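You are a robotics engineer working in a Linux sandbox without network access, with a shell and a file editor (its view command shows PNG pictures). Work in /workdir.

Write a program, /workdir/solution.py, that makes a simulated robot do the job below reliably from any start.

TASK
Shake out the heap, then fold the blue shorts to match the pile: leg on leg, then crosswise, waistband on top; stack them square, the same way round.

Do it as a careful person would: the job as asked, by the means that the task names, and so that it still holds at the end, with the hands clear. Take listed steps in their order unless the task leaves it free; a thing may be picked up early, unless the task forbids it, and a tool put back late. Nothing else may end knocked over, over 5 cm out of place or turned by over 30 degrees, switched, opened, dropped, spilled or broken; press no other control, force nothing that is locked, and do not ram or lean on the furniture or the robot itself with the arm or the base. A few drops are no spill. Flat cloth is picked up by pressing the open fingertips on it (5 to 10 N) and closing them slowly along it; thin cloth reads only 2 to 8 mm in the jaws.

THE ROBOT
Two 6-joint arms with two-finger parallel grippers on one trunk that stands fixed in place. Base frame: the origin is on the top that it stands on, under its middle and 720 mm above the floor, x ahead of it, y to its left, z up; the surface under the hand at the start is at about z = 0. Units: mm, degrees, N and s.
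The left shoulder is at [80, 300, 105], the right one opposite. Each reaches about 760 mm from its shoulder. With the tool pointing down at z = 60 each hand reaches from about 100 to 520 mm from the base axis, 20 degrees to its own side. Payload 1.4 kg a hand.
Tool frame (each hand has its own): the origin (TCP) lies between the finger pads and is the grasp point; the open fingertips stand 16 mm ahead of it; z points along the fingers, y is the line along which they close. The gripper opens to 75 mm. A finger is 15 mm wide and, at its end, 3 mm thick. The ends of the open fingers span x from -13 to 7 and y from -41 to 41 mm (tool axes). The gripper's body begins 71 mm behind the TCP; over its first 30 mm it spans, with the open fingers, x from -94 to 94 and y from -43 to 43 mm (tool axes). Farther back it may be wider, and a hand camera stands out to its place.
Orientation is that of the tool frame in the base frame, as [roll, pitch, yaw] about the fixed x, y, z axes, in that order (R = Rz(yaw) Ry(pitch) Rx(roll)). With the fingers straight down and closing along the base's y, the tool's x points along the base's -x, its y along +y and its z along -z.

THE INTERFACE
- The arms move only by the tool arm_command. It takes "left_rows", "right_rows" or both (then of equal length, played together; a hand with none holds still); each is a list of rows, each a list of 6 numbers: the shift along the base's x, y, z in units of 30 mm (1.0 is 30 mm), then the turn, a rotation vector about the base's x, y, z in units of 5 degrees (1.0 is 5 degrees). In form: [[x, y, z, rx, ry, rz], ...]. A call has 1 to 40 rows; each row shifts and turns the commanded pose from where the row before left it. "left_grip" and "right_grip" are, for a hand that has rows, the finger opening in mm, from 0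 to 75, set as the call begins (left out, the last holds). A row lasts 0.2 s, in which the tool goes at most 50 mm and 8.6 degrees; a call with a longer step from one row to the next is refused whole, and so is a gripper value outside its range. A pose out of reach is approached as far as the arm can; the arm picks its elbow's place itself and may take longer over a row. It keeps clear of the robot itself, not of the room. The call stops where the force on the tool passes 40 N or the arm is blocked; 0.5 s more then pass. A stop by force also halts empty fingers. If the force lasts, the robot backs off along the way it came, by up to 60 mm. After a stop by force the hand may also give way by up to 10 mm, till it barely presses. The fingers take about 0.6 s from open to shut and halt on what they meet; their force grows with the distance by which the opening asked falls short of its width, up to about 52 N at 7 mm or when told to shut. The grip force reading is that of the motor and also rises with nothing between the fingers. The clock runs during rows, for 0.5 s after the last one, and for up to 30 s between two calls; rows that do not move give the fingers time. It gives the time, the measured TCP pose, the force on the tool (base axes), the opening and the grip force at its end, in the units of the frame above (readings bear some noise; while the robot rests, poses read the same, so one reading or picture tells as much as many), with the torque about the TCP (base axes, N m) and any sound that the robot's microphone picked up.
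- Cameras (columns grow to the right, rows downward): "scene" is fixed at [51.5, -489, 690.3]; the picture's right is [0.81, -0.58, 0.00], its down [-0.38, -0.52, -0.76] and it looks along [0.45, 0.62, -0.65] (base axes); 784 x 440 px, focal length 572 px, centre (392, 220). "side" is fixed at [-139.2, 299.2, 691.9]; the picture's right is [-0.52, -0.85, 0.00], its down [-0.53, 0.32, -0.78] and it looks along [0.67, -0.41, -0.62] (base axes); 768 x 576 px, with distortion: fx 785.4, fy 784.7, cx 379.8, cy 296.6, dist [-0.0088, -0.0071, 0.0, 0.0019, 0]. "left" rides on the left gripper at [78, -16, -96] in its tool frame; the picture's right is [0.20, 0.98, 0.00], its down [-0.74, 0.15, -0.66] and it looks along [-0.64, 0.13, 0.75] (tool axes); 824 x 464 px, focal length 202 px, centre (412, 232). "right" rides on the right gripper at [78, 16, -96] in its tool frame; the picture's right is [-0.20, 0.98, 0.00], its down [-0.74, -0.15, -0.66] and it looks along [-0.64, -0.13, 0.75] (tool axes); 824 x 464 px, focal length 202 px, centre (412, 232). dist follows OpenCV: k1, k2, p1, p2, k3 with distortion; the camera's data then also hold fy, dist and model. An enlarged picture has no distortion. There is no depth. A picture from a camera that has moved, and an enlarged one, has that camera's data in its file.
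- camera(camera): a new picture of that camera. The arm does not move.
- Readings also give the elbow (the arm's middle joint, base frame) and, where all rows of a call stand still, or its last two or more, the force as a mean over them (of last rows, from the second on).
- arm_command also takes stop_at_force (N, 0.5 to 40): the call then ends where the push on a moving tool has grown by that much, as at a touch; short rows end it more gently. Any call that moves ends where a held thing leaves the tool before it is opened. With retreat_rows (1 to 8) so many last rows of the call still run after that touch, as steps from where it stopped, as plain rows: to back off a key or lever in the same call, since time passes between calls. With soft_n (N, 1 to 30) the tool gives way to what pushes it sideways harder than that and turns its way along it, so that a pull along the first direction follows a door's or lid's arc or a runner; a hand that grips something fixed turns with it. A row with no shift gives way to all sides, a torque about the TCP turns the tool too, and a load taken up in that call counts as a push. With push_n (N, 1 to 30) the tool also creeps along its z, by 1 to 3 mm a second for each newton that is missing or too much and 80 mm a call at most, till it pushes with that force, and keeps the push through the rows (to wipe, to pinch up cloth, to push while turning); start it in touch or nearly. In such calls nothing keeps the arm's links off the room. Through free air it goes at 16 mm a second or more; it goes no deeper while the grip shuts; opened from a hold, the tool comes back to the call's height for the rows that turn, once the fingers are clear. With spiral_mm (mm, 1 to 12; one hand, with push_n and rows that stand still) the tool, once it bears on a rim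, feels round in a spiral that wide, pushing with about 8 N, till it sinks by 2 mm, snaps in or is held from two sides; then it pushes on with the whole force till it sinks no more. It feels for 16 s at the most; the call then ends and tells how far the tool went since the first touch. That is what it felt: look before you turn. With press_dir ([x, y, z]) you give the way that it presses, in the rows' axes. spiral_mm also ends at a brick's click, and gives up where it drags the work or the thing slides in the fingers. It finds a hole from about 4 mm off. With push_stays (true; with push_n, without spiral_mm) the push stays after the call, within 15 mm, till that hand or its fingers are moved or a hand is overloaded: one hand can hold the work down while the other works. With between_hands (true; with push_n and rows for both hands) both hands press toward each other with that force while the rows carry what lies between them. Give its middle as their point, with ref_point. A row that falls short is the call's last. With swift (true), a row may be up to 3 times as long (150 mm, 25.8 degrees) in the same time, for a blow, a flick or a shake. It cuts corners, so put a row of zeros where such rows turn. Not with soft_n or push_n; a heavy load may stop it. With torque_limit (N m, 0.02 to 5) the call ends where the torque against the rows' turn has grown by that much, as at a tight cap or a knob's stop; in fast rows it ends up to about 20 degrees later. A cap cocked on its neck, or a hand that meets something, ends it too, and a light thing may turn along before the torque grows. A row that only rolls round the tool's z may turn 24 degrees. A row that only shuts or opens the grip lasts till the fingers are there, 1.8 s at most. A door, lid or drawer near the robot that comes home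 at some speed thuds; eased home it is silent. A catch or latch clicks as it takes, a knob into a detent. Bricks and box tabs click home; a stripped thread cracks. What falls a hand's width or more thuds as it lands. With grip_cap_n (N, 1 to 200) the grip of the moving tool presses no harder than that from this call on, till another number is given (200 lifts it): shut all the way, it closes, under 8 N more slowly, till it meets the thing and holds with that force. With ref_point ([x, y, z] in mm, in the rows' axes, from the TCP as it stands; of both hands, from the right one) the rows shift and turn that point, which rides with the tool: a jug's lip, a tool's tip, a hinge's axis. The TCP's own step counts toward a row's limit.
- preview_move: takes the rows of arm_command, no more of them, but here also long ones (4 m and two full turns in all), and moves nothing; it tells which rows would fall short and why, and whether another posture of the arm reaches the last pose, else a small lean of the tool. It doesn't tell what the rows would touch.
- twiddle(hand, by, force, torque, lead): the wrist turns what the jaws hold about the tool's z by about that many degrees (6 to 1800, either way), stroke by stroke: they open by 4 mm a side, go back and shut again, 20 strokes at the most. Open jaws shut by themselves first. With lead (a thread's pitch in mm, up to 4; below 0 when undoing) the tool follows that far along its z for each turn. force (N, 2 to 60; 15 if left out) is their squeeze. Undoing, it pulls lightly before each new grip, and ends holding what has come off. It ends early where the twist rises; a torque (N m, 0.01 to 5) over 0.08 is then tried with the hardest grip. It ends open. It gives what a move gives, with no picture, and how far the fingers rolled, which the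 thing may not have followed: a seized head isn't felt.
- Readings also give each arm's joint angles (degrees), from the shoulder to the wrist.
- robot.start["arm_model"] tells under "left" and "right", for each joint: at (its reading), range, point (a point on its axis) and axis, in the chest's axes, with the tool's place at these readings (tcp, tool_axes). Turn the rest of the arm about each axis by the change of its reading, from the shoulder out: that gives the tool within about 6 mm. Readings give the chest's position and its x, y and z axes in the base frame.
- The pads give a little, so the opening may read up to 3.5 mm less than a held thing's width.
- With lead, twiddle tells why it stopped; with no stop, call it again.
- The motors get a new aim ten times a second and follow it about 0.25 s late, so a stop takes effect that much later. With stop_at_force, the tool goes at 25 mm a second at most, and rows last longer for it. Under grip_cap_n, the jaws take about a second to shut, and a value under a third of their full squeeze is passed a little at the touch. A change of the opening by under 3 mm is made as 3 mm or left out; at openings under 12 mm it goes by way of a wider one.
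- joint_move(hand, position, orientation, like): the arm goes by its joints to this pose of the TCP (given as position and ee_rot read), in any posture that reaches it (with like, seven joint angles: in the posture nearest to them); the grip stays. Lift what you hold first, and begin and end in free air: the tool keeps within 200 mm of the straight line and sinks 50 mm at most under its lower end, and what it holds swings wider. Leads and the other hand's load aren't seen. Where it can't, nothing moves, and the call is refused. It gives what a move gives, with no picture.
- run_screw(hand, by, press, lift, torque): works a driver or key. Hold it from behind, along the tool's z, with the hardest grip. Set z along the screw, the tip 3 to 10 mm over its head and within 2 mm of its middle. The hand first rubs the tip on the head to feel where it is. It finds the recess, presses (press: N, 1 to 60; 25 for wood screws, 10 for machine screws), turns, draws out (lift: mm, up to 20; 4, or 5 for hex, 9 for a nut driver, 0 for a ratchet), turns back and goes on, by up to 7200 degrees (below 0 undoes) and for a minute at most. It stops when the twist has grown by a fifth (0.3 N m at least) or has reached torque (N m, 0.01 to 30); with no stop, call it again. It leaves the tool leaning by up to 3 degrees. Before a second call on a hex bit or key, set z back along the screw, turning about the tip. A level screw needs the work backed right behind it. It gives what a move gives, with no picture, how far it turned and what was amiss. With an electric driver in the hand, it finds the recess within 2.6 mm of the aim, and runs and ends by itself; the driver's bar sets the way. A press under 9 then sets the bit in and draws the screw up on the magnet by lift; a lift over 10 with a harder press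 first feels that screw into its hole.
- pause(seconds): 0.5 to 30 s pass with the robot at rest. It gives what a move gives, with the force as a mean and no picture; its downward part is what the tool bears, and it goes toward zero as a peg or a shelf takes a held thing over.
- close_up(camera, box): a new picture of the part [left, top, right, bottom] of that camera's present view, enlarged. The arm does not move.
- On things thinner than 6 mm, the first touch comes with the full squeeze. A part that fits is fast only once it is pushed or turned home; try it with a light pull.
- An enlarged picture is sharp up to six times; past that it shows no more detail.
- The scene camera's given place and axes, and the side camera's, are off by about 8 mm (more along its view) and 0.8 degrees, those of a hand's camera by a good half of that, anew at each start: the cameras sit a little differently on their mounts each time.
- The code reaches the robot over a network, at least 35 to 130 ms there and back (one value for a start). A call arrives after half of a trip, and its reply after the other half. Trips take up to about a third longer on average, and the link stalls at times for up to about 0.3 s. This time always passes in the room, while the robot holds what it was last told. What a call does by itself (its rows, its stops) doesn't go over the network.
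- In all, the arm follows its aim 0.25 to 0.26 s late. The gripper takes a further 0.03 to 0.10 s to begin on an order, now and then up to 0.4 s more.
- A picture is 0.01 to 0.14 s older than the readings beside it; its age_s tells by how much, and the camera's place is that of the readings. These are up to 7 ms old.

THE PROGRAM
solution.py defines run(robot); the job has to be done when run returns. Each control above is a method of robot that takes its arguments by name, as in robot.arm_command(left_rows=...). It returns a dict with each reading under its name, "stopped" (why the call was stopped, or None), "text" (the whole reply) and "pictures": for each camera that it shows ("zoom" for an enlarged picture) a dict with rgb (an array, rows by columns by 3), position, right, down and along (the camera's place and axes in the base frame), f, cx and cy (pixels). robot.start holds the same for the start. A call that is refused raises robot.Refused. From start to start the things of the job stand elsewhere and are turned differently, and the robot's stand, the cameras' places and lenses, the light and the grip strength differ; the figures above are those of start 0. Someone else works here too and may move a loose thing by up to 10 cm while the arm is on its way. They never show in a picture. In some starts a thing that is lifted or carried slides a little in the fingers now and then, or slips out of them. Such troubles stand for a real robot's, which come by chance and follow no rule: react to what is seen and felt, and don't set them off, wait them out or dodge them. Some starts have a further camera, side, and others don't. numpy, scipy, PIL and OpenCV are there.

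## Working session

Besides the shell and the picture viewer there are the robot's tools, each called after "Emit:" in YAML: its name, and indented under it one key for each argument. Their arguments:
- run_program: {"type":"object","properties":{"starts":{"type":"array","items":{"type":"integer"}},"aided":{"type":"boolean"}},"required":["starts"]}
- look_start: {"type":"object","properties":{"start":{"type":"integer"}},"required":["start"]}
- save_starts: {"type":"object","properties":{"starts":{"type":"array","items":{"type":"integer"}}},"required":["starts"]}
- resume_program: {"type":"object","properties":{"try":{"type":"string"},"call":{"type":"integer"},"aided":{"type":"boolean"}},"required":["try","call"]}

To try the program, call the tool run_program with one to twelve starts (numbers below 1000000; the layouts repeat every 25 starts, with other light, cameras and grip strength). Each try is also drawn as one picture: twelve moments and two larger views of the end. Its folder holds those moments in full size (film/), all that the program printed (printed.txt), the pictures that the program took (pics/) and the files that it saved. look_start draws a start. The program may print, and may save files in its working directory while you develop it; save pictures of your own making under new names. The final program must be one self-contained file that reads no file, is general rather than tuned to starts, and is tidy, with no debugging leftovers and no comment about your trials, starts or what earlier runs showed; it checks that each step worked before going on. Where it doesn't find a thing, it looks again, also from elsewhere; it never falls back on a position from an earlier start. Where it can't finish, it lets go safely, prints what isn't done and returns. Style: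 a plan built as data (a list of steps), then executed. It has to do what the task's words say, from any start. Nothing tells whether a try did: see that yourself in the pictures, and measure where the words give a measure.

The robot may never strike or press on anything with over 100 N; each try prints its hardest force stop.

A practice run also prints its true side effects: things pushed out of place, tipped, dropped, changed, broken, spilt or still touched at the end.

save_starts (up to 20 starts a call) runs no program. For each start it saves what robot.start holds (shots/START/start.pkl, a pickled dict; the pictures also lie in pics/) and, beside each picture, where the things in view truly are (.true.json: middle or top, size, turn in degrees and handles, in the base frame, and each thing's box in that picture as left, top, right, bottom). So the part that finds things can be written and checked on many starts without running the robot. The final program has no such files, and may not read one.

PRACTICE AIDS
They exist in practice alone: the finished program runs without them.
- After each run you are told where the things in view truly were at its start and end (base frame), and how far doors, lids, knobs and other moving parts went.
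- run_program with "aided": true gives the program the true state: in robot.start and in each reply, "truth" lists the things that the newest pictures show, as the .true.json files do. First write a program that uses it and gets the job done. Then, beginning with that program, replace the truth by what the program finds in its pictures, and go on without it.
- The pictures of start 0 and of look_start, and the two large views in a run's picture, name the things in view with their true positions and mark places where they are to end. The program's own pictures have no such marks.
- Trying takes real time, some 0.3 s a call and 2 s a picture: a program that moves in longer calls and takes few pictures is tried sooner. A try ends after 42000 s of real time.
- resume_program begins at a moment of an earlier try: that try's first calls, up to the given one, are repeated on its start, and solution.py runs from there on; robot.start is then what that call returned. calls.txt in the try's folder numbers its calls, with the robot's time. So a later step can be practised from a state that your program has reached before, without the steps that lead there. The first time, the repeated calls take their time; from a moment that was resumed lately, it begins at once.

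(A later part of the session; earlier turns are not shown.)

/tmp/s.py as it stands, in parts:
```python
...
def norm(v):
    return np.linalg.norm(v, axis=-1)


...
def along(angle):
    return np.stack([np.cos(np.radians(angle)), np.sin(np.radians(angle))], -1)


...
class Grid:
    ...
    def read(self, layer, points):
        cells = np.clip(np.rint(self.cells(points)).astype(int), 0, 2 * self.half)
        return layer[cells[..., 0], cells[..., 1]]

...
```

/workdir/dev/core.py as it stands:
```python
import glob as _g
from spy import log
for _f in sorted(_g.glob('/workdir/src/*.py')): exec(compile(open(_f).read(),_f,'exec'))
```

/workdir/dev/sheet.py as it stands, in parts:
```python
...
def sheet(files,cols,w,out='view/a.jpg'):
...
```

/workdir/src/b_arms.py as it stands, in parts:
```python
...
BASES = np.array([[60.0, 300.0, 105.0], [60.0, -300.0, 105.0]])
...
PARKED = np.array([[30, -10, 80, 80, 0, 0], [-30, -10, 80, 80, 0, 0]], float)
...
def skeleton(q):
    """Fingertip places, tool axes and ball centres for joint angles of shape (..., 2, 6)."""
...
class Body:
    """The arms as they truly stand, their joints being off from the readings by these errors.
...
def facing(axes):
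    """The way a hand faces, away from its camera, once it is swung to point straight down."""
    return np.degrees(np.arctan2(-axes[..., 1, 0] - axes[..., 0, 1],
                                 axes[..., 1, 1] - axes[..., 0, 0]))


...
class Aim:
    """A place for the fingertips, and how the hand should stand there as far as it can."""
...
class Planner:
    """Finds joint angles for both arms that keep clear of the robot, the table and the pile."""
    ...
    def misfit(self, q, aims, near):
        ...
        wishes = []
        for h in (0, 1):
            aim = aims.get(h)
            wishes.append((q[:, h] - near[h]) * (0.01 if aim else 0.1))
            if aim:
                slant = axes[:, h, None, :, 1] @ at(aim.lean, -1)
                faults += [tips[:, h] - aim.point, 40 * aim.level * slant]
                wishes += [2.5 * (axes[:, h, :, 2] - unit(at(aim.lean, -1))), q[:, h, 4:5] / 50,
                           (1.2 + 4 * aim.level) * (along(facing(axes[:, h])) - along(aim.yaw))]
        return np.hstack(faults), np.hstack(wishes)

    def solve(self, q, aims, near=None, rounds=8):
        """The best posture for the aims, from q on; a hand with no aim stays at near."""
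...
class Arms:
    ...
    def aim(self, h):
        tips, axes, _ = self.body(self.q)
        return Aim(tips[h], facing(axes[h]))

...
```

```bash
cd /workdir; cat > /tmp/r.py <<'E'
import sys; sys.path.insert(0,'/workdir/dev')
from core import *
np.set_printoptions(suppress=True,precision=1,linewidth=200)
P=Planner(Body(PARKED))
for y in (-339,-361,-385,-430):
  for z in (340,315,290,265,230):
    q=PARKED.copy(); q[1]=[-5,10,80,80,0,-100]; o=[]
    for x in range(280,140,-10):
        q=P.solve(q,{1:Aim(np.array([x,y,z]),100)},rounds=20); t,a,_=skeleton(q)
        o.append(f"{norm(np.array([x,y])-BASES[1,:2]):.0f}:{facing(a[1]):.0f}")
    print(y,z,' '.join(o))
E
python3 /tmp/r.py; for d in runs/04[0237]_* runs/03[4-7]_*; do awk -v d=$d '/^halved/{f=1} /^grips|^TROUBLE/{if(f&&$1=="TROUBLE")print d,$0; f=0} f&&/^TRY/{print d,$0}' $d/log.txt; done | sed 's/array//g' | cut -c1-170
```

```text
-339 340 223:102 214:103 204:95 194:81 184:66 174:50 165:36 155:6 145:-15 136:-16 126:-18 117:-19 107:-21 98:-23
-339 315 223:100 214:101 204:101 194:90 184:75 174:59 165:43 155:29 145:-5 136:-16 126:-18 117:-19 107:-21 98:-23
-339 290 223:99 214:100 204:100 194:99 184:86 174:70 165:54 155:38 145:23 136:-11 126:-17 117:-19 107:-21 98:-23
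-339 265 223:98 214:98 204:98 194:98 184:97 174:82 165:66 155:50 145:33 136:18 126:-14 117:-19 107:-21 98:-23
-339 230 223:97 214:97 204:97 194:96 184:96 174:94 165:85 155:70 145:53 136:35 126:17 117:3 107:-20 98:-23
-361 340 228:100 219:102 209:99 200:86 190:71 181:55 171:40 162:25 153:-18 144:-24 135:-27 126:-29 117:-31 109:-34
-361 315 228:99 219:100 209:100 200:94 190:80 181:64 171:48 162:33 153:18 144:-21 135:-26 126:-29 117:-31 109:-34
-361 290 228:97 219:99 209:99 200:99 190:90 181:75 171:59 162:43 153:26 144:12 135:-24 126:-29 117:-31 109:-34
-361 265 228:96 219:97 209:98 200:97 190:97 181:87 171:71 162:55 153:39 144:21 135:6 126:-26 117:-31 109:-34
-361 230 228:95 219:96 209:96 200:96 190:95 181:94 171:89 162:75 153:59 144:42 135:24 126:6 117:-9 109:-33
-385 340 236:99 227:101 217:102 208:94 199:81 190:66 181:50 172:35 164:20 155:-10 147:-34 139:-37 131:-40 124:-43
-385 315 236:97 227:99 217:100 208:100 199:90 190:75 181:60 172:44 164:28 155:13 147:-11 139:-37 131:-40 124:-43
-385 290 236:96 227:98 217:98 208:98 199:98 190:85 181:70 172:55 164:39 155:22 147:6 139:-9 131:-39 124:-43
-385 265 236:95 227:97 217:97 208:97 199:97 190:95 181:82 172:67 164:51 155:35 147:18 139:1 131:-13 124:-42
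-385 230 236:94 227:96 217:96 208:96 199:95 190:95 181:94 172:85 164:70 155:55 147:39 139:22 131:4 124:-13
-430 340 256:95 247:94 239:93 230:93 222:92 214:91 206:83 198:70 191:57 184:43 177:28 170:14 164:-0 158:-15
-430 315 256:95 247:94 239:94 230:93 222:92 214:91 206:90 198:79 191:66 184:52 177:38 170:23 164:9 158:-6
-430 290 256:94 247:95 239:93 230:93 222:92 214:91 206:90 198:88 191:76 184:62 177:49 170:35 164:21 158:6
-430 265 256:93 247:94 239:94 230:93 222:92 214:91 206:90 198:88 191:86 184:74 177:60 170:47 164:34 158:20
-430 230 256:92 247:93 239:93 230:92 222:92 214:91 206:90 198:88 191:87 184:86 177:78 170:65 164:53 158:40
runs/040_start375 TRY 7 {0: (3.0, 75, 3.8, ([ 5.8, 22.2,  3.3])), 1: (3.0, 75, 8.4, ([ 8.1, 29. , 12.6]))}
runs/040_start376 TRY 7 {0: (3.0, 75, 6.3, ([-1. , 20.3,  3.7])), 1: (3.0, 75, 7.0, ([ 8.1, 32.6,  9.7]))}
runs/040_start377 TRY 7 {0: (3.0, 75, 6.1, ([ 3.5, 21.3,  4.6])), 1: (3.0, 75, 8.1, ([ 3.5, 32.7, 11.8]))}
runs/040_start378 TRY 7 {0: (3.0, 75, 6.2, ([ 3.7, 16.9,  4.5])), 1: (3.0, 75, 8.6, ([ 4. , 25.8,  7.5]))}
runs/040_start379 TRY 7 {0: (3.0, 75, 5.6, ([-0.8, 20.5,  4.2])), 1: (3.0, 75, 8.0, ([ 7.1, 32.9,  9. ]))}
runs/040_start380 TRY 7 {0: (3.0, 75, 10.2, ([ 2.3, 18.4,  4.3])), 1: (3.0, 75, 7.0, ([ 1. , 30.8,  8. ]))}
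runs/040_start400 TRY 7 {0: (3.0, 75, 8.4, ([ 4.5, 14.8,  4.8])), 1: (3.0, 75, 10.3, ([ 5.5, 32.7, 11.8]))}
runs/040_start401 TRY 7 {0: (3.0, 75, 5.5, ([-1.5, 17.1,  3.6])), 1: (3.0, 75, 6.7, ([10.4, 38.9, 10.6]))}
runs/040_start404 TRY 7 {0: (3.0, 75, 5.4, ([-0.8, 17.8,  4.4])), 1: (3.0, 75, 8.8, ([ 6. , 37.4,  8. ]))}
runs/040_start405 TRY 7 {0: (3.0, 75, 8.0, ([ 5.8, 17. ,  4.3])), 1: (3.0, 75, 7.1, ([ 4.8, 29.5,  8.6]))}
runs/040_start409 TRY 7 {0: (3.0, 75, 8.2, ([-0.1, 18.1,  3.9])), 1: (3.0, 75, 7.8, ([ 5. , 27.5, 11.2]))}
runs/040_start410 TRY 7 {0: (3.0, 75, 8.8, ([ 2.3, 17.5,  4.6])), 1: (3.0, 75, 8.5, ([ 2. , 29.6,  9.2]))}
runs/042_start381 TRY 7 {0: (4.5, 75, 7.6, ([ 4. , 11.4,  5.1])), 1: (3.5, 75, 9.9, ([ 3.1, 27.2,  9.9]))}
runs/042_start382 TRY 7 {0: (4.5, 75, 5.6, ([ 0.2, 16.1,  3.1])), 1: (3.5, 75, 8.0, ([ 1.2, 25.1, 10.9]))}
runs/042_start383 TRY 7 {0: (4.5, 75, 5.8, ([-0.9, 24.9,  5.1])), 1: (3.5, 75, 9.0, ([10.4, 25.2,  8.2]))}
runs/042_start384 TRY 7 {0: (4.5, 75, 7.4, ([ 2.4, 20.1,  5. ])), 1: (3.5, 75, 9.0, ([ 5. , 35.2, 10.7]))}
runs/042_start385 TRY 7 {0: (4.5, 75, 6.1, ([ 7.6, 16.9,  5.7])), 1: (3.5, 75, 6.1, ([ 6.5, 26.5,  9.3]))}
runs/042_start386 TRY 7 {0: (4.5, 75, 5.9, ([ 1.5, 18.5,  3.2])), 1: (3.5, 75, 7.8, ([ 4.8, 27.9, 10.5]))}
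runs/042_start387 TRY 7 {0: (4.5, 75, 8.1, ([ 4.9, 16.1,  4.5])), 1: (3.5, 75, 7.6, ([ 6.8, 29.4,  8.3]))}
runs/042_start389 TRY 7 {0: (4.5, 75, 3.1, ([-1.3, 24. ,  2.3])), 1: (3.5, 75, 5.9, ([ 0.4, 33.2,  9.3]))}
runs/042_start389 TRY 4 {0: (4.5, 75, 3.8, ([-2.8, 29.4,  0.8]))}
runs/042_start389 TRY 4 {0: (4.5, 75, 4.2, ([-8.3, 34.8,  0.2]))}
runs/042_start389 TROUBLE fold crosswise onto the pile the jaws did not catch all of the cloth
runs/042_start389 TRY 7 {0: (4.0, 75, 7.3, ([ 3.5, 18.9,  3.1])), 1: (3.5, 75, 8.4, ([ 1.8, 36. ,  9.6]))}
runs/042_start390 TRY 7 {0: (4.5, 75, 5.8, ([-0.7, 17.1,  4.7])), 1: (3.5, 75, 6.5, ([ 3.4, 29.2,  6.8]))}
runs/042_start391 TRY 7 {0: (4.5, 75, 6.1, ([ 1.1, 23.2,  4.4])), 1: (3.5, 75, 7.7, ([ 5.2, 33.1, 11.2]))}
runs/042_start392 TRY 7 {0: (4.5, 75, 2.9, ([-0.6, 25.9,  2.7])), 1: (3.5, 75, 5.7, ([ 7. , 32.3, 10.8]))}
runs/042_start392 TRY 4 {0: (4.5, 75, 3.1, ([-10.7,  30.2,   1.5]))}
runs/042_start392 TRY 4 {0: (4.5, 75, 3.1, ([-16.6,  25.9,   1. ]))}
runs/042_start392 TROUBLE fold crosswise onto the pile the jaws did not catch all of the cloth
runs/042_start392 TRY 7 {0: (4.0, 75, 6.0, ([-1.5, 27.7,  4.3])), 1: (3.5, 75, 7.0, ([ 8. , 32.6, 11.5]))}
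runs/042_start393 TRY 7 {0: (4.5, 75, 5.6, ([-2.8, 27.7,  4. ])), 1: (3.5, 75, 7.9, ([ 2.2, 31.5, 11.4]))}
runs/043_start375 TRY 7 {0: (4.5, 75, 5.9, ([ 1.3, 16.2,  4.8])), 1: (3.5, 75, 6.6, ([ 4.2, 32.9, 11.7]))}
runs/043_start376 TRY 7 {0: (4.5, 75, 5.5, ([-2. , 19. ,  4.2])), 1: (3.5, 75, 7.0, ([11.9, 34.4, 10.5]))}
runs/043_start377 TRY 7 {0: (4.5, 75, 6.1, ([ 3.8, 24.6,  3.8])), 1: (3.5, 75, 8.4, ([ 7.6, 37.6, 12.3]))}
runs/043_start378 TRY 7 {0: (4.5, 75, 9.6, ([-2.4, 18.2,  4. ])), 1: (3.5, 75, 9.6, ([ 2.9, 24.1,  8.2]))}
runs/043_start379 TRY 7 {0: (4.5, 75, 7.7, ([-0.1, 20.6,  3.7])), 1: (3.5, 75, 7.3, ([10.9, 30.5,  7.9]))}
runs/043_start380 TRY 7 {0: (4.5, 75, 6.4, ([ 0.3, 22.1,  5.4])), 1: (3.5, 75, 8.0, ([ 2.7, 26.1,  8.2]))}
runs/043_start394 TRY 7 {0: (4.5, 75, 5.6, ([ 3.1, 16.3,  8.8])), 1: (3.5, 75, 7.0, ([ 8.3, 31. ,  9.8]))}
runs/043_start395 TRY 7 {0: (4.5, 75, 9.0, ([-2.3, 21.6,  4.7])), 1: (3.5, 75, 6.1, ([ 6. , 32.8,  9.4]))}
runs/043_start398 TRY 7 {0: (4.5, 75, 5.8, ([ 5.6, 15.5,  4.8])), 1: (3.5, 75, 9.4, ([ 2.7, 30.4,  8.8]))}
runs/043_start399 TRY 7 {0: (4.5, 75, 7.8, ([ 1. , 19.4,  5. ])), 1: (3.5, 75, 9.2, ([ 8.9, 27.8,  7.3]))}
runs/047_start427 TRY 7 {0: (4.5, 75, 6.6, ([ 2.1, 22.6,  4.9])), 1: (3.5, 75, 9.9, ([ 7. , 32.8, 12. ]))}
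runs/047_start435 TRY 7 {0: (4.5, 75, 4.4, ([ 6.5, 13. ,  6. ])), 1: (3.5, 75, 9.2, ([15.5, 30.7,  8.1]))}
runs/047_start435 TRY 4 {0: (4.5, 75, 4.8, ([ 8.1, 21.5,  2.2]))}
runs/047_start436 TRY 7 {0: (4.5, 75, 6.6, ([ 3.7, 16.7,  3.5])), 1: (3.5, 75, 7.8, ([ 6.5, 31.8, 10.7]))}
runs/047_start437 TRY 7 {0: (4.5, 75, 6.4, ([ 2. , 12.5,  4.2])), 1: (3.5, 75, 8.4, ([ 6.6, 30.9,  9.6]))}
runs/047_start439 TRY 7 {0: (4.5, 75, 8.5, ([ 0.5, 24.9,  4.9])), 1: (3.5, 75, 9.6, ([ 4.8, 31.9,  9.7]))}
runs/047_start440 TRY 7 {0: (4.5, 75, 5.7, ([-1.4, 15.2,  4.9])), 1: (3.5, 75, 6.6, ([ 5.6, 31. ,  7.4]))}
runs/047_start441 TRY 7 {0: (4.5, 75, 5.7, ([ 6.7, 18.5,  4.7])), 1: (3.5, 75, 6.8, ([ 7.3, 28.2, 10.3]))}
runs/047_start442 TRY 7 {0: (4.5, 75, 5.7, ([-2. , 19.5,  5.1])), 1: (3.5, 75, 7.6, ([ 8.4, 30.1, 10. ]))}
runs/047_start443 TRY 7 {0: (4.5, 75, 6.2, ([-5. , 21.9,  3.1])), 1: (3.5, 75, 7.2, ([ 6.5, 37.7, 11. ]))}
runs/047_start444 TRY 7 {0: (4.5, 75, 6.3, ([-4.3, 18.5,  5.3])), 1: (3.5, 75, 10.2, ([ 8.6, 25. ,  6.5]))}
runs/047_start445 TRY 7 {0: (4.5, 75, 6.6, ([-1.6, 24. ,  4.1])), 1: (3.5, 75, 5.8, ([ 3.6, 29.7,  9.7]))}
runs/047_start446 TRY 7 {0: (4.5, 75, 7.5, ([ 0.6, 25.7,  4.2])), 1: (3.5, 75, 5.7, ([-0.6, 30.4,  9.5]))}
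runs/034_start276 TRY 7 {0: (3.0, 75, 7.2, ([ 0.7, 16. ,  4.1])), 1: (3.0, 75, 8.6, ([ 2.7, 24.7,  9.3]))}
runs/034_start282 TRY 7 {0: (3.0, 75, 4.2, ([-1.4, 16.7,  3.2])), 1: (3.0, 75, 8.8, ([ 4.6, 35.5,  8.8]))}
runs/034_start283 TRY 7 {0: (3.0, 75, 4.8, ([-0.2, 10.7,  5.4])), 1: (3.0, 75, 9.9, ([ 5.9, 33.8,  8.2]))}
runs/034_start287 TRY 7 {0: (3.0, 75, 8.6, ([3.8, 2.4, 3. ])), 1: (3.0, 75, 6.5, ([ 6.9, 29.5,  9. ]))}
runs/034_start289 TRY 7 {0: (3.0, 75, 6.6, ([-1.6, 25.3,  3.1])), 1: (3.0, 75, 8.0, ([ 4.9, 29.8,  9. ]))}
runs/034_start290 TRY 7 {0: (3.0, 75, 5.0, ([-2.8, 18.5,  3.3])), 1: (3.0, 75, 7.6, ([ 2.1, 34.1,  7.5]))}
runs/034_start292 TRY 7 {0: (3.0, 75, 5.9, ([-5.8, 19.8,  3.1])), 1: (3.0, 75, 7.0, ([ 6.7, 26.9, 10.7]))}
runs/034_start294 TRY 7 {0: (3.0, 75, 5.1, ([-0.1, 13.2,  6.2])), 1: (3.0, 75, 8.2, ([ 4. , 25.2,  6.5]))}
runs/034_start295 TRY 7 {0: (3.0, 75, 5.0, ([ 5.8, 21.1,  2.9])), 1: (3.0, 75, 8.2, ([ 4.6, 32.1, 10. ]))}
runs/034_start296 TRY 7 {0: (3.0, 75, 6.2, ([-1.2, 18.9,  2.5])), 1: (3.0, 75, 6.7, ([ 2.7, 29.4,  9.1]))}
runs/034_start298 TRY 7 {0: (3.0, 75, 6.4, ([ 8.4, 19.1,  4.8])), 1: (3.0, 75, 7.4, ([ 3.2, 34. ,  8. ]))}
runs/035_start300 TRY 7 {0: (3.0, 75, 7.0, ([ 8. , 17.8,  5.1])), 1: (3.0, 75, 5.8, ([ 4.8, 25.1, 11.2]))}
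runs/035_start301 TRY 7 {0: (3.0, 75, 5.6, ([-2.8, 22.7,  3.8])), 1: (3.0, 75, 8.2, ([ 5.3, 28.4, 10. ]))}
runs/035_start302 TRY 7 {0: (3.0, 75, 5.8, ([ 7.1, 16.1,  3.9])), 1: (3.0, 75, 7.6, ([ 5. , 35.6, 11.5]))}
runs/035_start303 TRY 7 {0: (3.0, 75, 7.8, ([ 0.4, 15.9,  3.6])), 1: (3.0, 75, 8.1, ([ 2.1, 26.6,  7. ]))}
runs/035_start304 TRY 7 {0: (3.0, 75, 8.2, ([ 1. , 21.8,  4.2])), 1: (3.0, 75, 8.5, ([ 7.3, 32. ,  8.6]))}
runs/035_start306 TRY 7 {0: (3.0, 75, 6.4, ([ 3.5, 16.3,  5.6])), 1: (3.0, 75, 6.4, ([ 7.7, 32. ,  9.9]))}
runs/035_start316 TRY 7 {0: (3.0, 75, 4.4, ([ 1.8, 21.2,  2. ])), 1: (3.0, 75, 8.8, ([ 2.3, 34.7, 11.3]))}
runs/035_start318 TRY 7 {0: (3.0, 75, 8.4, ([ 1.3, 24.3,  4.3])), 1: (3.0, 75, 8.8, ([ 2.6, 33.1, 10.9]))}
runs/035_start321 TRY 7 {0: (3.0, 75, 8.1, ([-1.2, 19.8,  2.9])), 1: (3.0, 75, 9.0, ([-3. , 30.9,  9.3]))}
runs/035_start346 TRY 7 {0: (3.0, 75, 6.5, ([-2.8, 18.7,  3.3])), 1: (3.0, 75, 8.5, ([-1.4, 31.6,  9. ]))}
runs/036_start350 TRY 7 {0: (3.0, 75, 8.5, ([ 4.7, 16.7,  5.1])), 1: (3.0, 75, 7.4, ([ 5.7, 30. , 10.8]))}
runs/036_start351 TRY 7 {0: (3.0, 75, 8.2, ([-1. , 20.6,  4. ])), 1: (3.0, 75, 6.7, ([13.1, 32.2,  9.6]))}
runs/036_start354 TRY 7 {0: (3.0, 75, 4.0, ([-3.5, 23.4,  2.6])), 1: (3.0, 75, 6.3, ([ 8.4, 26.8,  7.2]))}
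runs/036_start355 TRY 7 {0: (3.0, 75, 7.0, ([ 0.6, 21.4,  5.4])), 1: (3.0, 75, 7.7, ([ 4. , 33.4,  7.8]))}
runs/036_start357 TRY 7 {0: (3.0, 75, 6.2, ([ 2.4, 18.8,  5.1])), 1: (3.0, 75, 7.0, ([ 2.7, 31.9,  8.9]))}
runs/036_start358 TRY 7 {0: (3.0, 75, 5.7, ([-4.2, 14.1,  5.3])), 1: (3.0, 75, 8.6, ([ 7.6, 30. ,  8.3]))}
runs/036_start359 TRY 7 {0: (3.0, 75, 8.8, ([ 7.7, 13.6,  3.2])), 1: (3.0, 75, 6.8, ([ 4.4, 33.2, 10.8]))}
runs/036_start360 TRY 7 {0: (3.0, 75, 6.2, ([ 2.4, 16.4,  4.8])), 1: (3.0, 75, 7.6, ([ 4.1, 26.9,  8.6]))}
runs/036_start361 TRY 7 {0: (3.0, 75, 5.1, ([ 2.9, 17.5,  1.6])), 1: (3.0, 75, 8.2, ([ 4.9, 29. ,  9.6]))}
runs/037_start362 TRY 7 {0: (3.0, 75, 6.0, ([ 0.7, 17.2,  4.2])), 1: (3.0, 75, 8.8, ([ 2.7, 29.1,  9.7]))}
runs/037_start364 TRY 7 {0: (3.0, 75, 6.0, ([ 0.5, 23. ,  4.4])), 1: (3.0, 75, 7.6, ([ 2.8, 30.7,  9.3]))}
runs/037_start365 TRY 7 {0: (3.0, 75, 6.8, ([-0.3, 18.5,  5.5])), 1: (3.0, 75, 7.8, ([ 3.9, 29.1,  6.8]))}
runs/037_start366 TRY 7 {0: (3.0, 75, 7.6, ([ 3.3, 21.3,  3. ])), 1: (3.0, 75, 6.8, ([ 5.4, 33.1, 11.5]))}
runs/037_start367 TRY 7 {0: (3.0, 75, 5.2, ([-1.1, 24.7,  3.3])), 1: (3.0, 75, 8.1, ([ 6.1, 30.8, 11.4]))}
runs/037_start368 TRY 7 {0: (3.0, 75, 8.0, ([-0.3, 25.5,  3.3])), 1: (3.0, 75, 7.2, ([-0.6, 31.1, 10.7]))}
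runs/037_start369 TRY 7 {0: (3.0, 75, 4.5, ([3.6, 9.3, 6.2])), 1: (3.0, 75, 7.4, ([ 8.9, 22.7,  7.3]))}
runs/037_start370 TRY 7 {0: (3.0, 75, 8.4, ([ 4.7, 27.3,  6.4])), 1: (3.0, 75, 8.1, ([ 6.2, 30.3,  9.8]))}
runs/037_start371 TRY 7 {0: (3.0, 75, 8.8, ([-2.9, 21. ,  1.6])), 1: (3.0, 75, 8.0, ([ 1. , 27.3,  8. ]))}
runs/037_start373 TRY 7 {0: (3.0, 75, 4.2, ([ 1.9, 14.5,  3.3])), 1: (3.0, 75, 7.9, ([ 9.9, 29.3,  7.1]))}
runs/037_start374 TRY 7 {0: (3.0, 75, 8.5, ([ 7.2, 18.4,  6.4])), 1: (3.0, 75, 8.5, ([ 2.7, 29.3,  7.7]))}
```

```bash
cd /workdir; cat > /tmp/r.py <<'E'
import sys; sys.path.insert(0,'/workdir/dev')
import core,re
src=open('/workdir/src/b_arms.py').read().replace('(1.2 + 4 * aim.level)',f'({sys.argv[1]} + 4 * aim.level)')
exec(src,core.__dict__)
from core import *
np.set_printoptions(suppress=True,precision=1,linewidth=200)
P=Planner(Body(PARKED))
for y in (-339,-361):
  for z in (335,290,265,230):
    q=PARKED.copy(); q[1]=[-5,10,80,80,0,-100]; o=[]
    for x in range(260,170,-10):
        q=P.solve(q,{1:Aim(np.array([x,y,z]),100)},rounds=20); t,a,b=skeleton(q)
        out=((b[:,9]-BASES)[...,:2]*along(q[...,0])).sum(-1)[1]
        o.append(f"{x}/{norm(np.array([x,y])-BASES[1,:2]):.0f}:{facing(a[1]):.0f},o{out:.0f},t{q[1,4]:.0f}")
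    print(y,z,' '.join(o))
E
python3 /tmp/r.py 1.2; echo; python3 /tmp/r.py 5
```

```text
-339 335 260/204:96,o72,t3 250/194:83,o66,t5 240/184:67,o61,t6 230/174:52,o54,t6 220/165:38,o46,t5 210/155:17,o38,t4 200/145:-14,o35,t0 190/136:-16,o32,t0 180/126:-18,o29,t0
-339 290 260/204:97,o90,t3 250/194:98,o76,t3 240/184:86,o70,t4 230/174:70,o66,t5 220/165:54,o60,t5 210/155:38,o54,t4 200/145:23,o44,t3 190/136:-11,o38,t1 180/126:-17,o35,t0
-339 265 260/204:96,o103,t2 250/194:97,o89,t3 240/184:97,o75,t3 230/174:82,o70,t3 220/165:66,o67,t4 210/155:50,o62,t4 200/145:33,o55,t3 190/136:18,o45,t2 180/126:-14,o38,t0
-339 230 260/204:95,o125,t2 250/194:96,o110,t3 240/184:95,o96,t3 230/174:94,o81,t3 220/165:85,o73,t3 210/155:70,o70,t3 200/145:53,o66,t3 190/136:35,o60,t3 180/126:17,o51,t2
-361 335 260/209:99,o74,t3 250/200:87,o68,t5 240/190:73,o63,t6 230/181:57,o57,t7 220/171:41,o51,t6 210/162:27,o43,t5 200/153:-9,o38,t1 190/144:-24,o35,t0 180/135:-26,o32,t-0
-361 290 260/209:96,o95,t3 250/200:97,o81,t3 240/190:90,o71,t3 230/181:75,o67,t4 220/171:59,o63,t5 210/162:43,o58,t5 200/153:26,o51,t4 190/144:12,o42,t3 180/135:-24,o37,t0
-361 265 260/209:95,o108,t3 250/200:96,o93,t3 240/190:96,o79,t3 230/181:87,o72,t3 220/171:71,o68,t4 210/162:55,o64,t4 200/153:39,o59,t4 190/144:21,o53,t3 180/135:6,o44,t2
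-361 230 260/209:93,o129,t3 250/200:94,o115,t3 240/190:94,o100,t3 230/181:94,o86,t3 220/171:90,o74,t3 210/162:75,o71,t3 200/153:59,o68,t4 190/144:42,o64,t4 180/135:24,o59,t3

-339 335 260/204:99,o70,t4 250/194:98,o59,t7 240/184:95,o47,t8 230/174:87,o38,t8 220/165:62,o38,t9 210/155:33,o37,t6 200/145:5,o35,t3 190/136:-7,o32,t1 180/126:-12,o29,t0
-339 290 260/204:100,o88,t3 250/194:100,o75,t3 240/184:98,o63,t6 230/174:95,o51,t6 220/165:92,o38,t5 210/155:70,o38,t6 200/145:46,o37,t5 190/136:17,o37,t3 180/126:-5,o34,t1
-339 265 260/204:100,o101,t2 250/194:100,o87,t3 240/184:99,o73,t3 230/174:97,o61,t5 220/165:93,o48,t6 210/155:86,o38,t4 200/145:65,o38,t5 190/136:41,o37,t4 180/126:13,o37,t2
-339 230 260/204:100,o121,t2 250/194:100,o107,t3 240/184:100,o92,t3 230/174:100,o77,t3 220/165:97,o64,t5 210/155:93,o51,t5 200/145:88,o38,t4 190/136:68,o38,t4 180/126:47,o38,t3
-361 335 260/209:100,o74,t4 250/200:98,o63,t7 240/190:96,o51,t8 230/181:94,o39,t7 220/171:72,o38,t10 210/162:47,o37,t9 200/153:18,o37,t5 190/144:-9,o35,t2 180/135:-19,o32,t1
-361 290 260/209:100,o92,t3 250/200:100,o79,t3 240/190:98,o67,t5 230/181:96,o55,t6 220/171:93,o42,t6 210/162:78,o38,t6 200/153:56,o38,t6 190/144:32,o37,t4 180/135:3,o36,t2
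-361 265 260/209:100,o105,t3 250/200:100,o91,t3 240/190:100,o77,t3 230/181:98,o64,t5 220/171:95,o52,t6 210/162:92,o39,t5 200/153:73,o38,t5 190/144:52,o38,t5 180/135:29,o37,t3
-361 230 260/209:100,o124,t3 250/200:100,o110,t3 240/190:100,o96,t3 230/181:100,o81,t3 220/171:98,o67,t4 210/162:94,o55,t5 200/153:90,o42,t4 190/144:76,o38,t4 180/135:56,o38,t4
```

```bash
cd /workdir; ls runs/042_start389/*.jpg runs/042_start392/*.jpg runs/047_start435/*.jpg | xargs -n1 basename | tr '\n' ' '; cat dev/sheet.py; python3 - <<'E'
import sys,glob; sys.path.insert(0,'dev')
from sheet import *
F=[]
for d in ('042_start389','042_start392','047_start435'):
    f=sorted(glob.glob(f'runs/{d}/v*.jpg')); F+=([x for x in f if 'half' in x][-2:]*2)[:2]+[x for x in f if 'end' in x][-1:]
sheet([cv2.resize(cv2.imread(f),(500,472)) for f in F],3,500)
E
```

```text
v00_heap.jpg v01_first.jpg v02_first.jpg v03_MI.jpg v04_half.jpg v05_end.jpg v06_end.jpg v00_heap.jpg v01_first.jpg v02_MI.jpg v03_half.jpg v04_end.jpg v05_end.jpg v00_heap.jpg v01_first.jpg v02_pair.jpg v03_MI.jpg v04_half.jpg v05_end.jpg v06_end.jpg v07_end.jpg v08_end.jpg import sys,glob,cv2,numpy as np,os
def sheet(files,cols,w,out='view/a.jpg'):
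    ims=[]
    for f in files:
        im=cv2.imread(f) if isinstance(f,str) else f
        h=int(w*.6) if len({(cv2.imread(g) if isinstance(g,str) else g).shape for g in files[:6]})>1 else int(w*im.shape[0]/im.shape[1]) if not ims else ims[0].shape[0]
        s=min(w/im.shape[1],h/im.shape[0]); r=cv2.resize(im,None,fx=s,fy=s,interpolation=cv2.INTER_AREA)[:h,:w]; c=np.zeros((h,w,3),np.uint8); c[:r.shape[0],:r.shape[1]]=r
        if isinstance(f,str): cv2.putText(c,(f.split('/')[1].split('_')[-1][5:]+' ' if f.startswith('runs') else '')+os.path.basename(f)[:-4],(3,15),0,.5,(0,0,255),2)
        ims.append(c)
    while len(ims)%cols: ims.append(ims[0]*0)
    cv2.imwrite(out,np.vstack([np.hstack(ims[i:i+cols]) for i in range(0,len(ims),cols)]))
if __name__=='__main__': sheet(sys.argv[3:],int(sys.argv[1]),int(sys.argv[2]))
```

View /workdir/view/a.jpg

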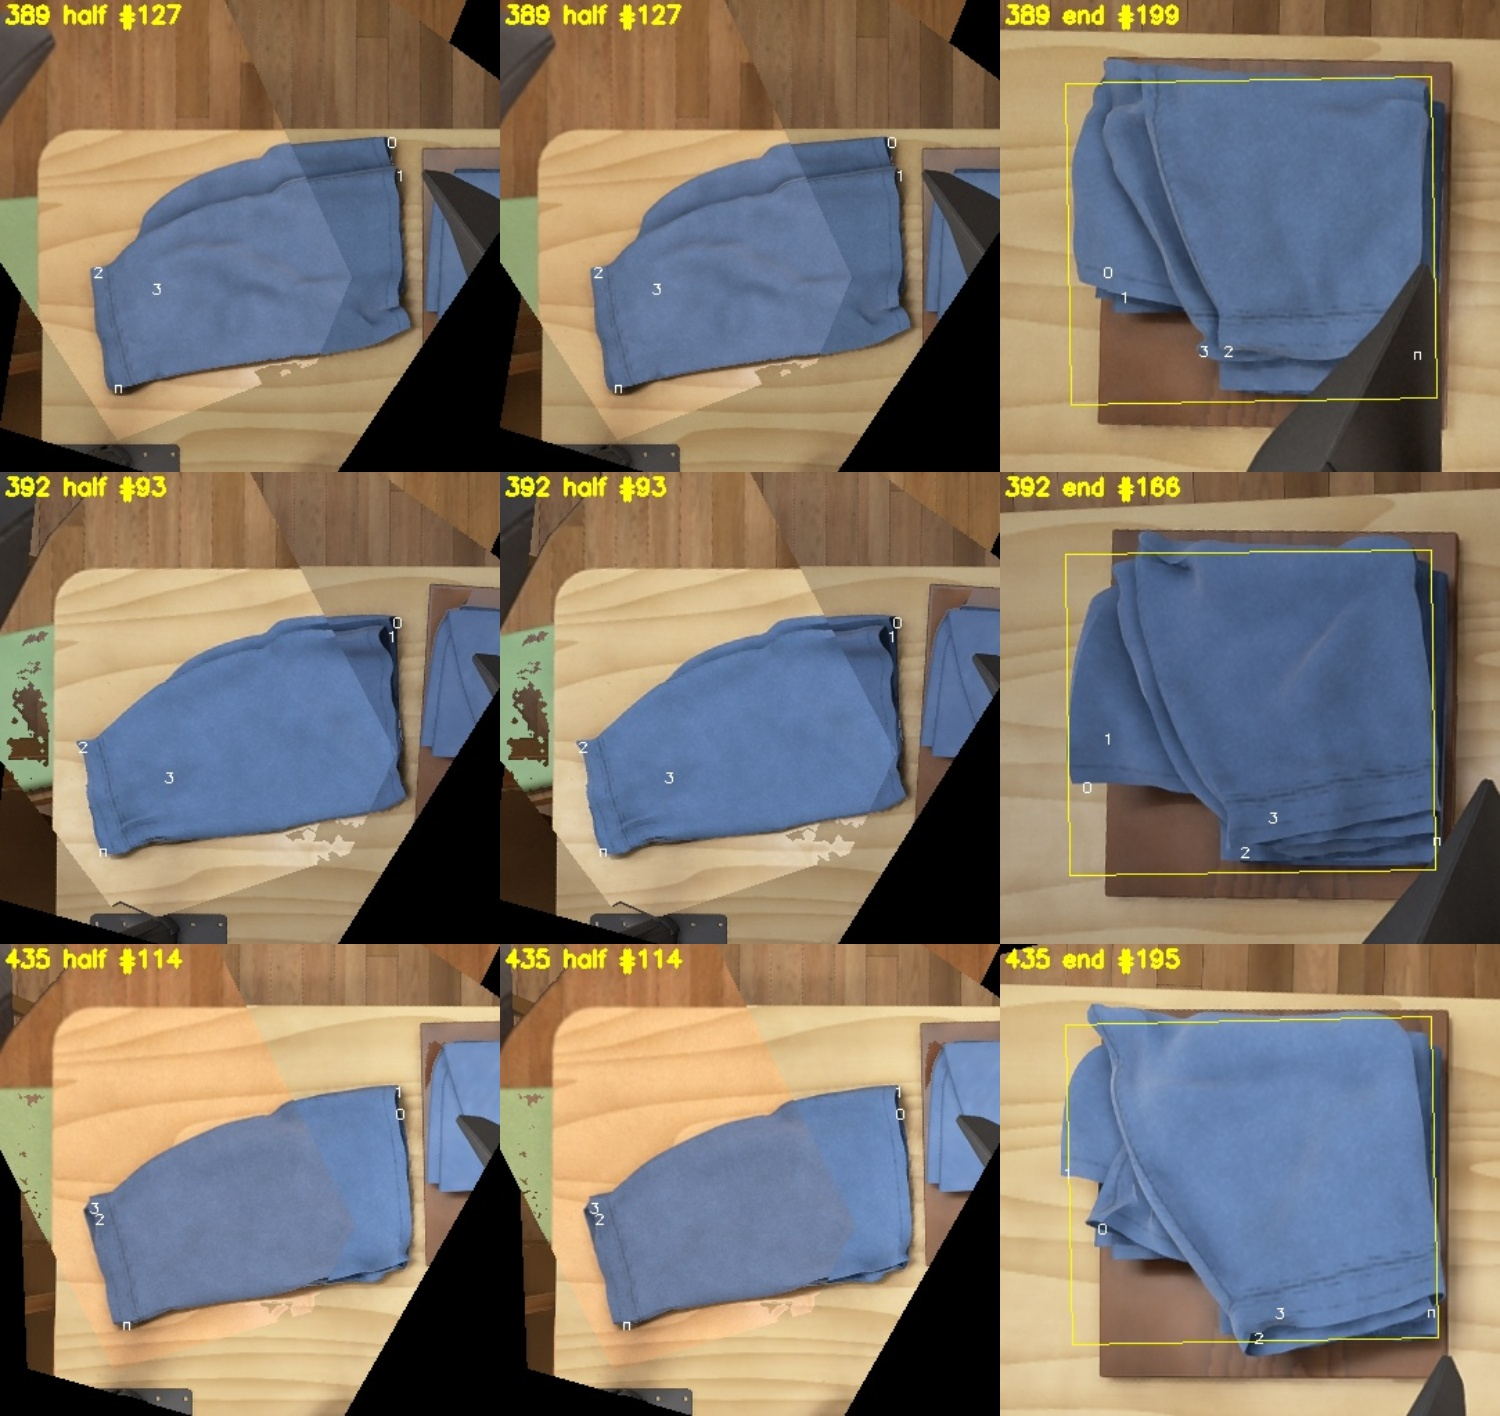

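```bash
cd /workdir; python3 - <<'E'
import sys,glob; sys.path.insert(0,'dev')
from sheet import *
A=[];B=[]
for d in ('043_start379','042_start383','047_start427','042_start382'):
    f=sorted(glob.glob(f'runs/{d}/v*.jpg')); A+=[x for x in f if 'half' in x][-1:]; B+=[x for x in f if 'end' in x][-1:]
sheet([cv2.resize(cv2.imread(f),(400,378)) for f in A+B],4,400)
E
sed -n 1,200p dev/exp.py | wc -l; cat runs/047_start435/solution.py | head -50; grep -n "draw\|note\|peek" src/*.py | cut -c1-200
```

```text
27
import sys; sys.path.insert(0,'/workdir/dev')
from exp import *
def run(robot):
    carry_out(Exp(robot),PLAN,(Trouble,robot.Refused))
src/g_hands.py:24:def drawn_back(aims, height):
src/g_hands.py:60:        arms.travel(self.planner.solve(q, {**kept, **drawn_back(aims, 55)}),
src/g_hands.py:64:        arms.carry([{**kept, **drawn_back(aims, 25)}], 25, keep_bias=True)
src/g_hands.py:66:        offs = [arms.tips()[h] - aim.point for h, aim in drawn_back(aims, 25).items()]
src/h_job.py:62:        """Holds the shorts up, draws them taut and shakes them; gives the span that it took."""
src/h_job.py:116:    def withdraw(self, troubles):
src/h_job.py:138:        self.draw("heap", [corner[0], pleat])  # log
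src/h_job.py:191:        self.draw("first", [e[0] for e in ends])  # log
src/h_job.py:203:        self.peek()  # log
src/h_job.py:229:            self.draw("pair", [left, right])  # log
src/h_job.py:241:        self.draw("MI", [middle, left, right])  # log
src/h_job.py:266:        self.draw("half")  # log
src/h_job.py:315:        self.peek()  # log
src/h_job.py:331:        self.note(view.pictures)  # log
src/h_job.py:435:                    job.withdraw(troubles)
```

View /workdir/view/a.jpg

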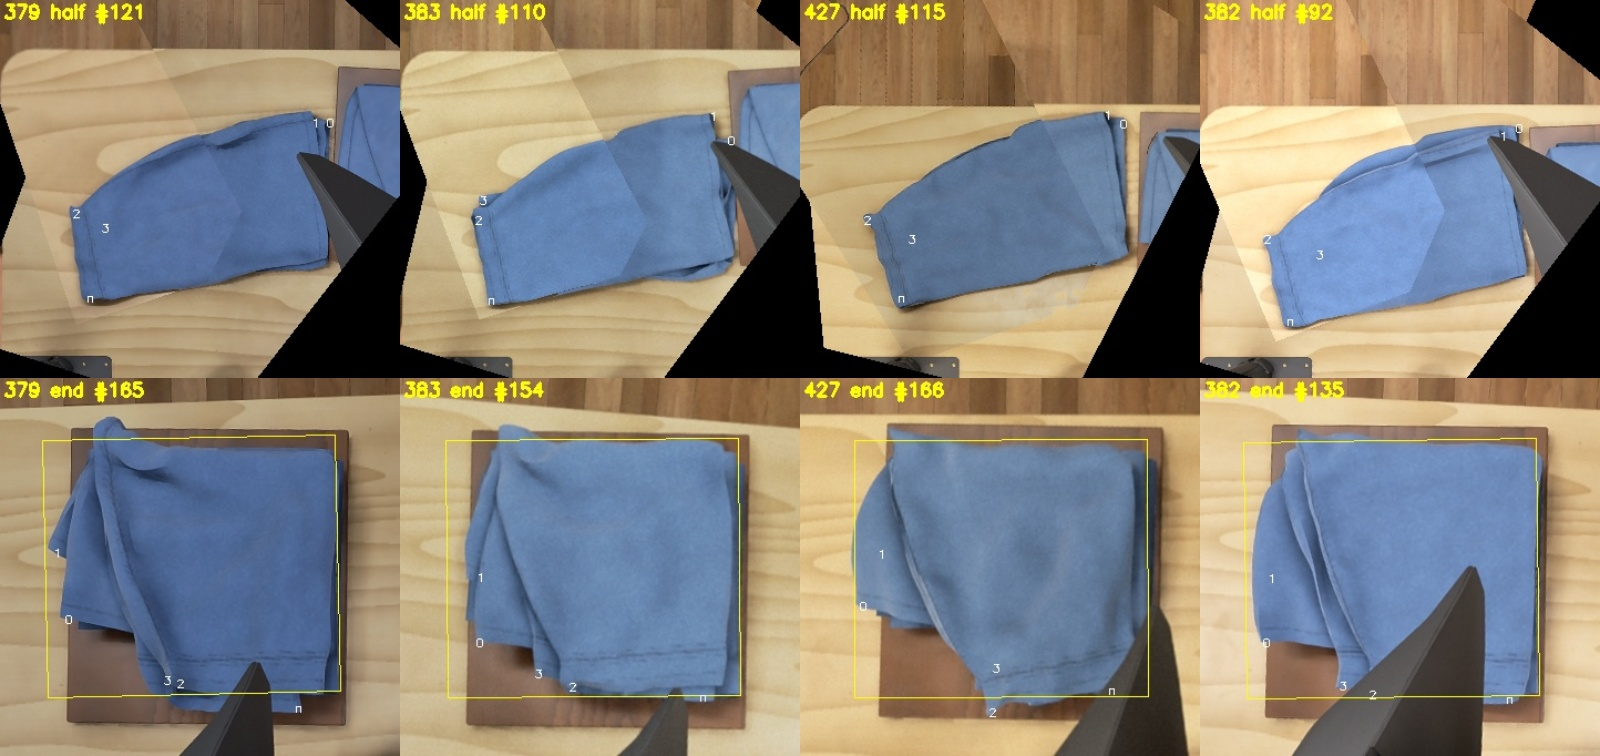

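```bash
cd /workdir; ls -d runs/046*; cat runs/046*/solution.py; cat dev/ed.py; sed -n 272,325p src/h_job.py; sed -n 52,92p src/g_hands.py; grep -n "#127\|#128\|#126" runs/042_start389/log.txt | cut -c1-120;  grep -n "#93 \|#94 \|#92 " runs/042_start392/log.txt | cut -c1-120; for d in 047_start446 040_start401 047_start435; do grep -B3 "^overlap" runs/$d/log.txt | cut -c1-80; done
```

```text
runs/046_start428
import sys; sys.path.insert(0,'/workdir/dev')
from exp import *
def run(robot):
    job=Exp(robot); st=pickle.load(open(f'/workdir/shots/{START}/start.pkl','rb'))
    home=(np.delete(np.array([st[n+'_joint angles'] for n in HANDS]),2,axis=1)-ZEROS)*SENSES
    job.arms.planner.body=Body(home); job.arms.unsure={0,1}
    job.eyes.survey()
    t=job.r.truth['folded shorts']; F=Frame(np.array(t['centre'][:2]),t['yaw']-90); job.pile=Frame(F.place(-MIDDLE),F.angle)
    job.arms.planner.bumps[2:]=[(job.pile.place(MIDDLE),180,45)]; job.fold=np.array([[255,235],[255,35.]])
    carry_out(job,PLAN[-4:],(Trouble,robot.Refused))
START=428
def sub(f,a,b):
    s=open(f).read(); assert s.count(a)==1,(f,a,s.count(a)); open(f,'w').write(s.replace(a,b))
def between(f,a,b,new):
    s=open(f).read(); i=s.index(a); j=s.index(b,i) if b else len(s); open(f,'w').write(s[:i]+new+s[j:])
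        if bared(self.eyes.take(1), self.pile_view, self.pile.place(MIDDLE)) > 400:
            self.find_pile(self.eyes.look(LOOKS[2]) + self.eyes.look(LOOKS[1]))

    def fold_onto_pile(self):
        hands, pile = self.hands, self.pile
        shorts = fit(self.view, HALVED, [-78])[0]
        line = shorts.local(self.view.outline)
        waist = np.median(line[(line[:, 0] < 100) & (abs(line[:, 1] - 90) < 60), 0])
        shorts.origin = shorts.place([waist, 0])
        cloth = shorts.local(self.view.points)
        # A ridge that an earlier pinch has left goes half to each side of the fold.
        fold = FOLD - np.clip((HALVED[:, 0].max() - cloth[:, 0].max()) / 2, 0, 25)
        across = cloth[abs(cloth[:, 0] - fold) < 10, 1]
        inner, outer = across.min(), across.max()
        # A slant in the fold swings the hems outward, the more so the narrower the shorts lie.
        slant = np.clip(10 + 0.2 * (FOLDED[2, 1] + 2 - outer + inner), 6, 16)
        ends = shorts.place([[fold + slant, outer - 32 - 16 * hands.misses[0]],
                             [fold - slant, inner + 38]])
        log("halved", round(shorts.angle), round(waist, 1), cloth.min(0), cloth.max(0))
        # The fingers on the waistband's side stand still, so that its layers stay together.
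        hands.pinch(self.view, {
            h: Pinch(ends[h], shorts.angle + 80, 75, roll, drift=-40 * along(shorts.angle - 10),
                     least=least, either_way=False)
            for h, (roll, least) in enumerate([(-106, 4.5 - 0.5 * hands.misses[0]), (-144, 3.5)])})
        grips = shorts.local(np.array([hands.held[0], hands.held[1]]))
        length, span = grips[:, 0].mean() - 7, norm(grips[0] - grips[1]) - 5
        side, angle = 125 + grips[:, 1].mean() - (inner + outer) / 2, 87.8
        log("grips", grips.round().tolist(), round(span), round(hands.span()))
        log("across", round(inner), round(outer), round(slant), round(side))
        taut = span + 48  # slack between the hands would let the hems curl inward

        def over_pile(ahead, z, span=taut, lean=1.8):
            aims = hands.both(at(pile.place([ahead, side]), z), span, pile.angle + angle)
            aims[0].lean = lean * along(pile.angle + 28)
            return aims

        first = next(s for s in range(2, 200, 5)
                     if norm(pile.place([s - 15, grips[1, 1]]) - BASES[1, :2]) > 132)
        between = self.desk.place([300, -240])
        hands.carry([hands.both(at(ends.mean(0), 110), taut, shorts.angle + angle),
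                     hands.both(at(ends.mean(0), 340), taut, shorts.angle + angle + 10),
                     hands.both(at(between, length + 123), taut, pile.angle + 70),
                     over_pile(first + 10, length + 103)], 45)
        self.peek()  # log
        log("span", round(hands.span()), self.arms.q[0].round(), (self.arms.body(self.arms.q)[1][0] @ [-95, 0, 29]).round())
        way = [(first, length + 58), (first + 5, length - 2), (first + 75, length - 32),
               (length - 30, 105, taut, 0.3), (length, 66, span, 0)]
        hands.carry([over_pile(*stop) for stop in way], 30)
        self.arms.settle((0, 1), 3, 2)
        log("placed", first, pile.local(self.arms.tips()).round().tolist(), self.arms.tips()[:, 2].round())
        self.fold = pile.local(self.arms.tips())
        hands.release(30, [at(reach * along(pile.angle), 22) for reach in (0, 20)])
        self.view = None

        return min(ways, key=lambda way: way[0])

    def pinch(self, view, pinches, lift=40):
        arms = self.arms
        cost, q, aims, kept = self.stance(pinches, view.z - 3)
        log("pinch", round(cost, 1), q.round().tolist(), {h: (a.point.round(), round(a.yaw), round(facing(arms.body(q)[1][h]))) for h, a in aims.items()})
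        if cost > 150:
            raise Trouble("the cloth is out of reach")
        arms.travel(self.planner.solve(q, {**kept, **drawn_back(aims, 55)}),
                    {h: float(p.opening) for h, p in pinches.items()})
        if not kept:
            self.check_place(view, pinches)
        arms.carry([{**kept, **drawn_back(aims, 25)}], 25, keep_bias=True)
        arms.settle(aims, 2, 2)
        offs = [arms.tips()[h] - aim.point for h, aim in drawn_back(aims, 25).items()]
        log("offs", np.round(offs).tolist())
        if (np.abs(offs) > [20, 20, 40]).any():
            raise Trouble("a hand did not get to the cloth")
        thin, hovering = aims, arms.bias
        for force in (7, 4, 4):
            arms.press(thin, force)
            self.shut({h: pinches[h] for h in thin if pinches[h].least}, aims)
            log("TRY", force, {h: (pinches[h].least, round(pinches[h].opening), arms.width(h), arms.tips()[h] - aims[h].point) for h in thin})
            thin = {h: aims[h] for h in thin if arms.width(h) < pinches[h].least}
            if not thin:
                break
            arms.wait(1, {h: float(pinches[h].opening) for h in thin})
        self.held.update({h: arms.tips()[h, :2] for h in aims})
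        self.misses = [min(n + (h in thin), 2) if thin else 0 for h, n in enumerate(self.misses)]
        if thin:
            arms.bias = hovering
            self.release()
            raise Trouble("the jaws did not catch all of the cloth")
        lifted = {h: replace(aims[h], point=at(self.held[h], view.z + lift))
                  for h in aims if pinches[h].least}
        self.twist = {h: arms.aim(h).yaw - heading(np.subtract(*arms.tips())) for h in (0, 1)}
        self.lifts += lift > 30
        self.carry([{**kept, **lifted}], 30)

    def check_place(self, view, pinches):
        """Sees from close by that the cloth has not moved, unless a second look has shown that."""
154:#126 t=None real=4205 cpu=0.55 close_up left [508, 0, 824, 277] ([[535, -106, 15], [488, -118, 18], [347, 317, 7], [
155:#127 t=None real=4206 cpu=0.00 close_up right [78, 50, 376, 264] ([[535, -106, 15], [488, -118, 18], [347, 317, 7], 
157:#128 t=None real=4207 cpu=0.05 camera right ([[535, -106, 15], [488, -118, 18], [347, 317, 7], [324, 233, 1], [182, 
113:#92 t=None real=2707 cpu=0.79 close_up left [494, 0, 754, 302] ([[525, -46, 14], [503, -38, 30], [343, 408, 11], [30
114:#93 t=None real=2708 cpu=0.00 close_up right [67, 32, 358, 244] ([[525, -46, 14], [503, -38, 30], [343, 408, 11], [3
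116:#94 t=None real=2709 cpu=0.08 camera right ([[525, -46, 14], [503, -38, 30], [343, 408, 11], [300, 284, 3], [194, 37
agree [np.float64(0.75), np.float64(0.79)]
#110 t=None real=2850 cpu=0.77 close_up left [536, 0, 824, 284] ([[490, 1, 1], [
#111 t=None real=2851 cpu=0.00 close_up right [1, 17, 354, 239] ([[490, 1, 1], [
overlap 0.9374132222578233
#91 t=None real=3054 cpu=0.00 camera right ([[482, -35, 10], [475, -10, 24], [28
#92 t=None real=3056 cpu=0.64 close_up left [533, 0, 824, 347] ([[482, -35, 10],
#93 t=None real=3057 cpu=0.00 close_up right [0, 0, 336, 229] ([[482, -35, 10], 
overlap 0.9120081122632561
agree [np.float64(0.81), np.float64(0.84)]
#113 t=None real=2639 cpu=0.74 close_up left [511, 0, 803, 269] ([[495, -100, 1]
#114 t=None real=2640 cpu=0.00 close_up right [51, 13, 367, 248] ([[495, -100, 1
overlap 0.9325285548184119
```

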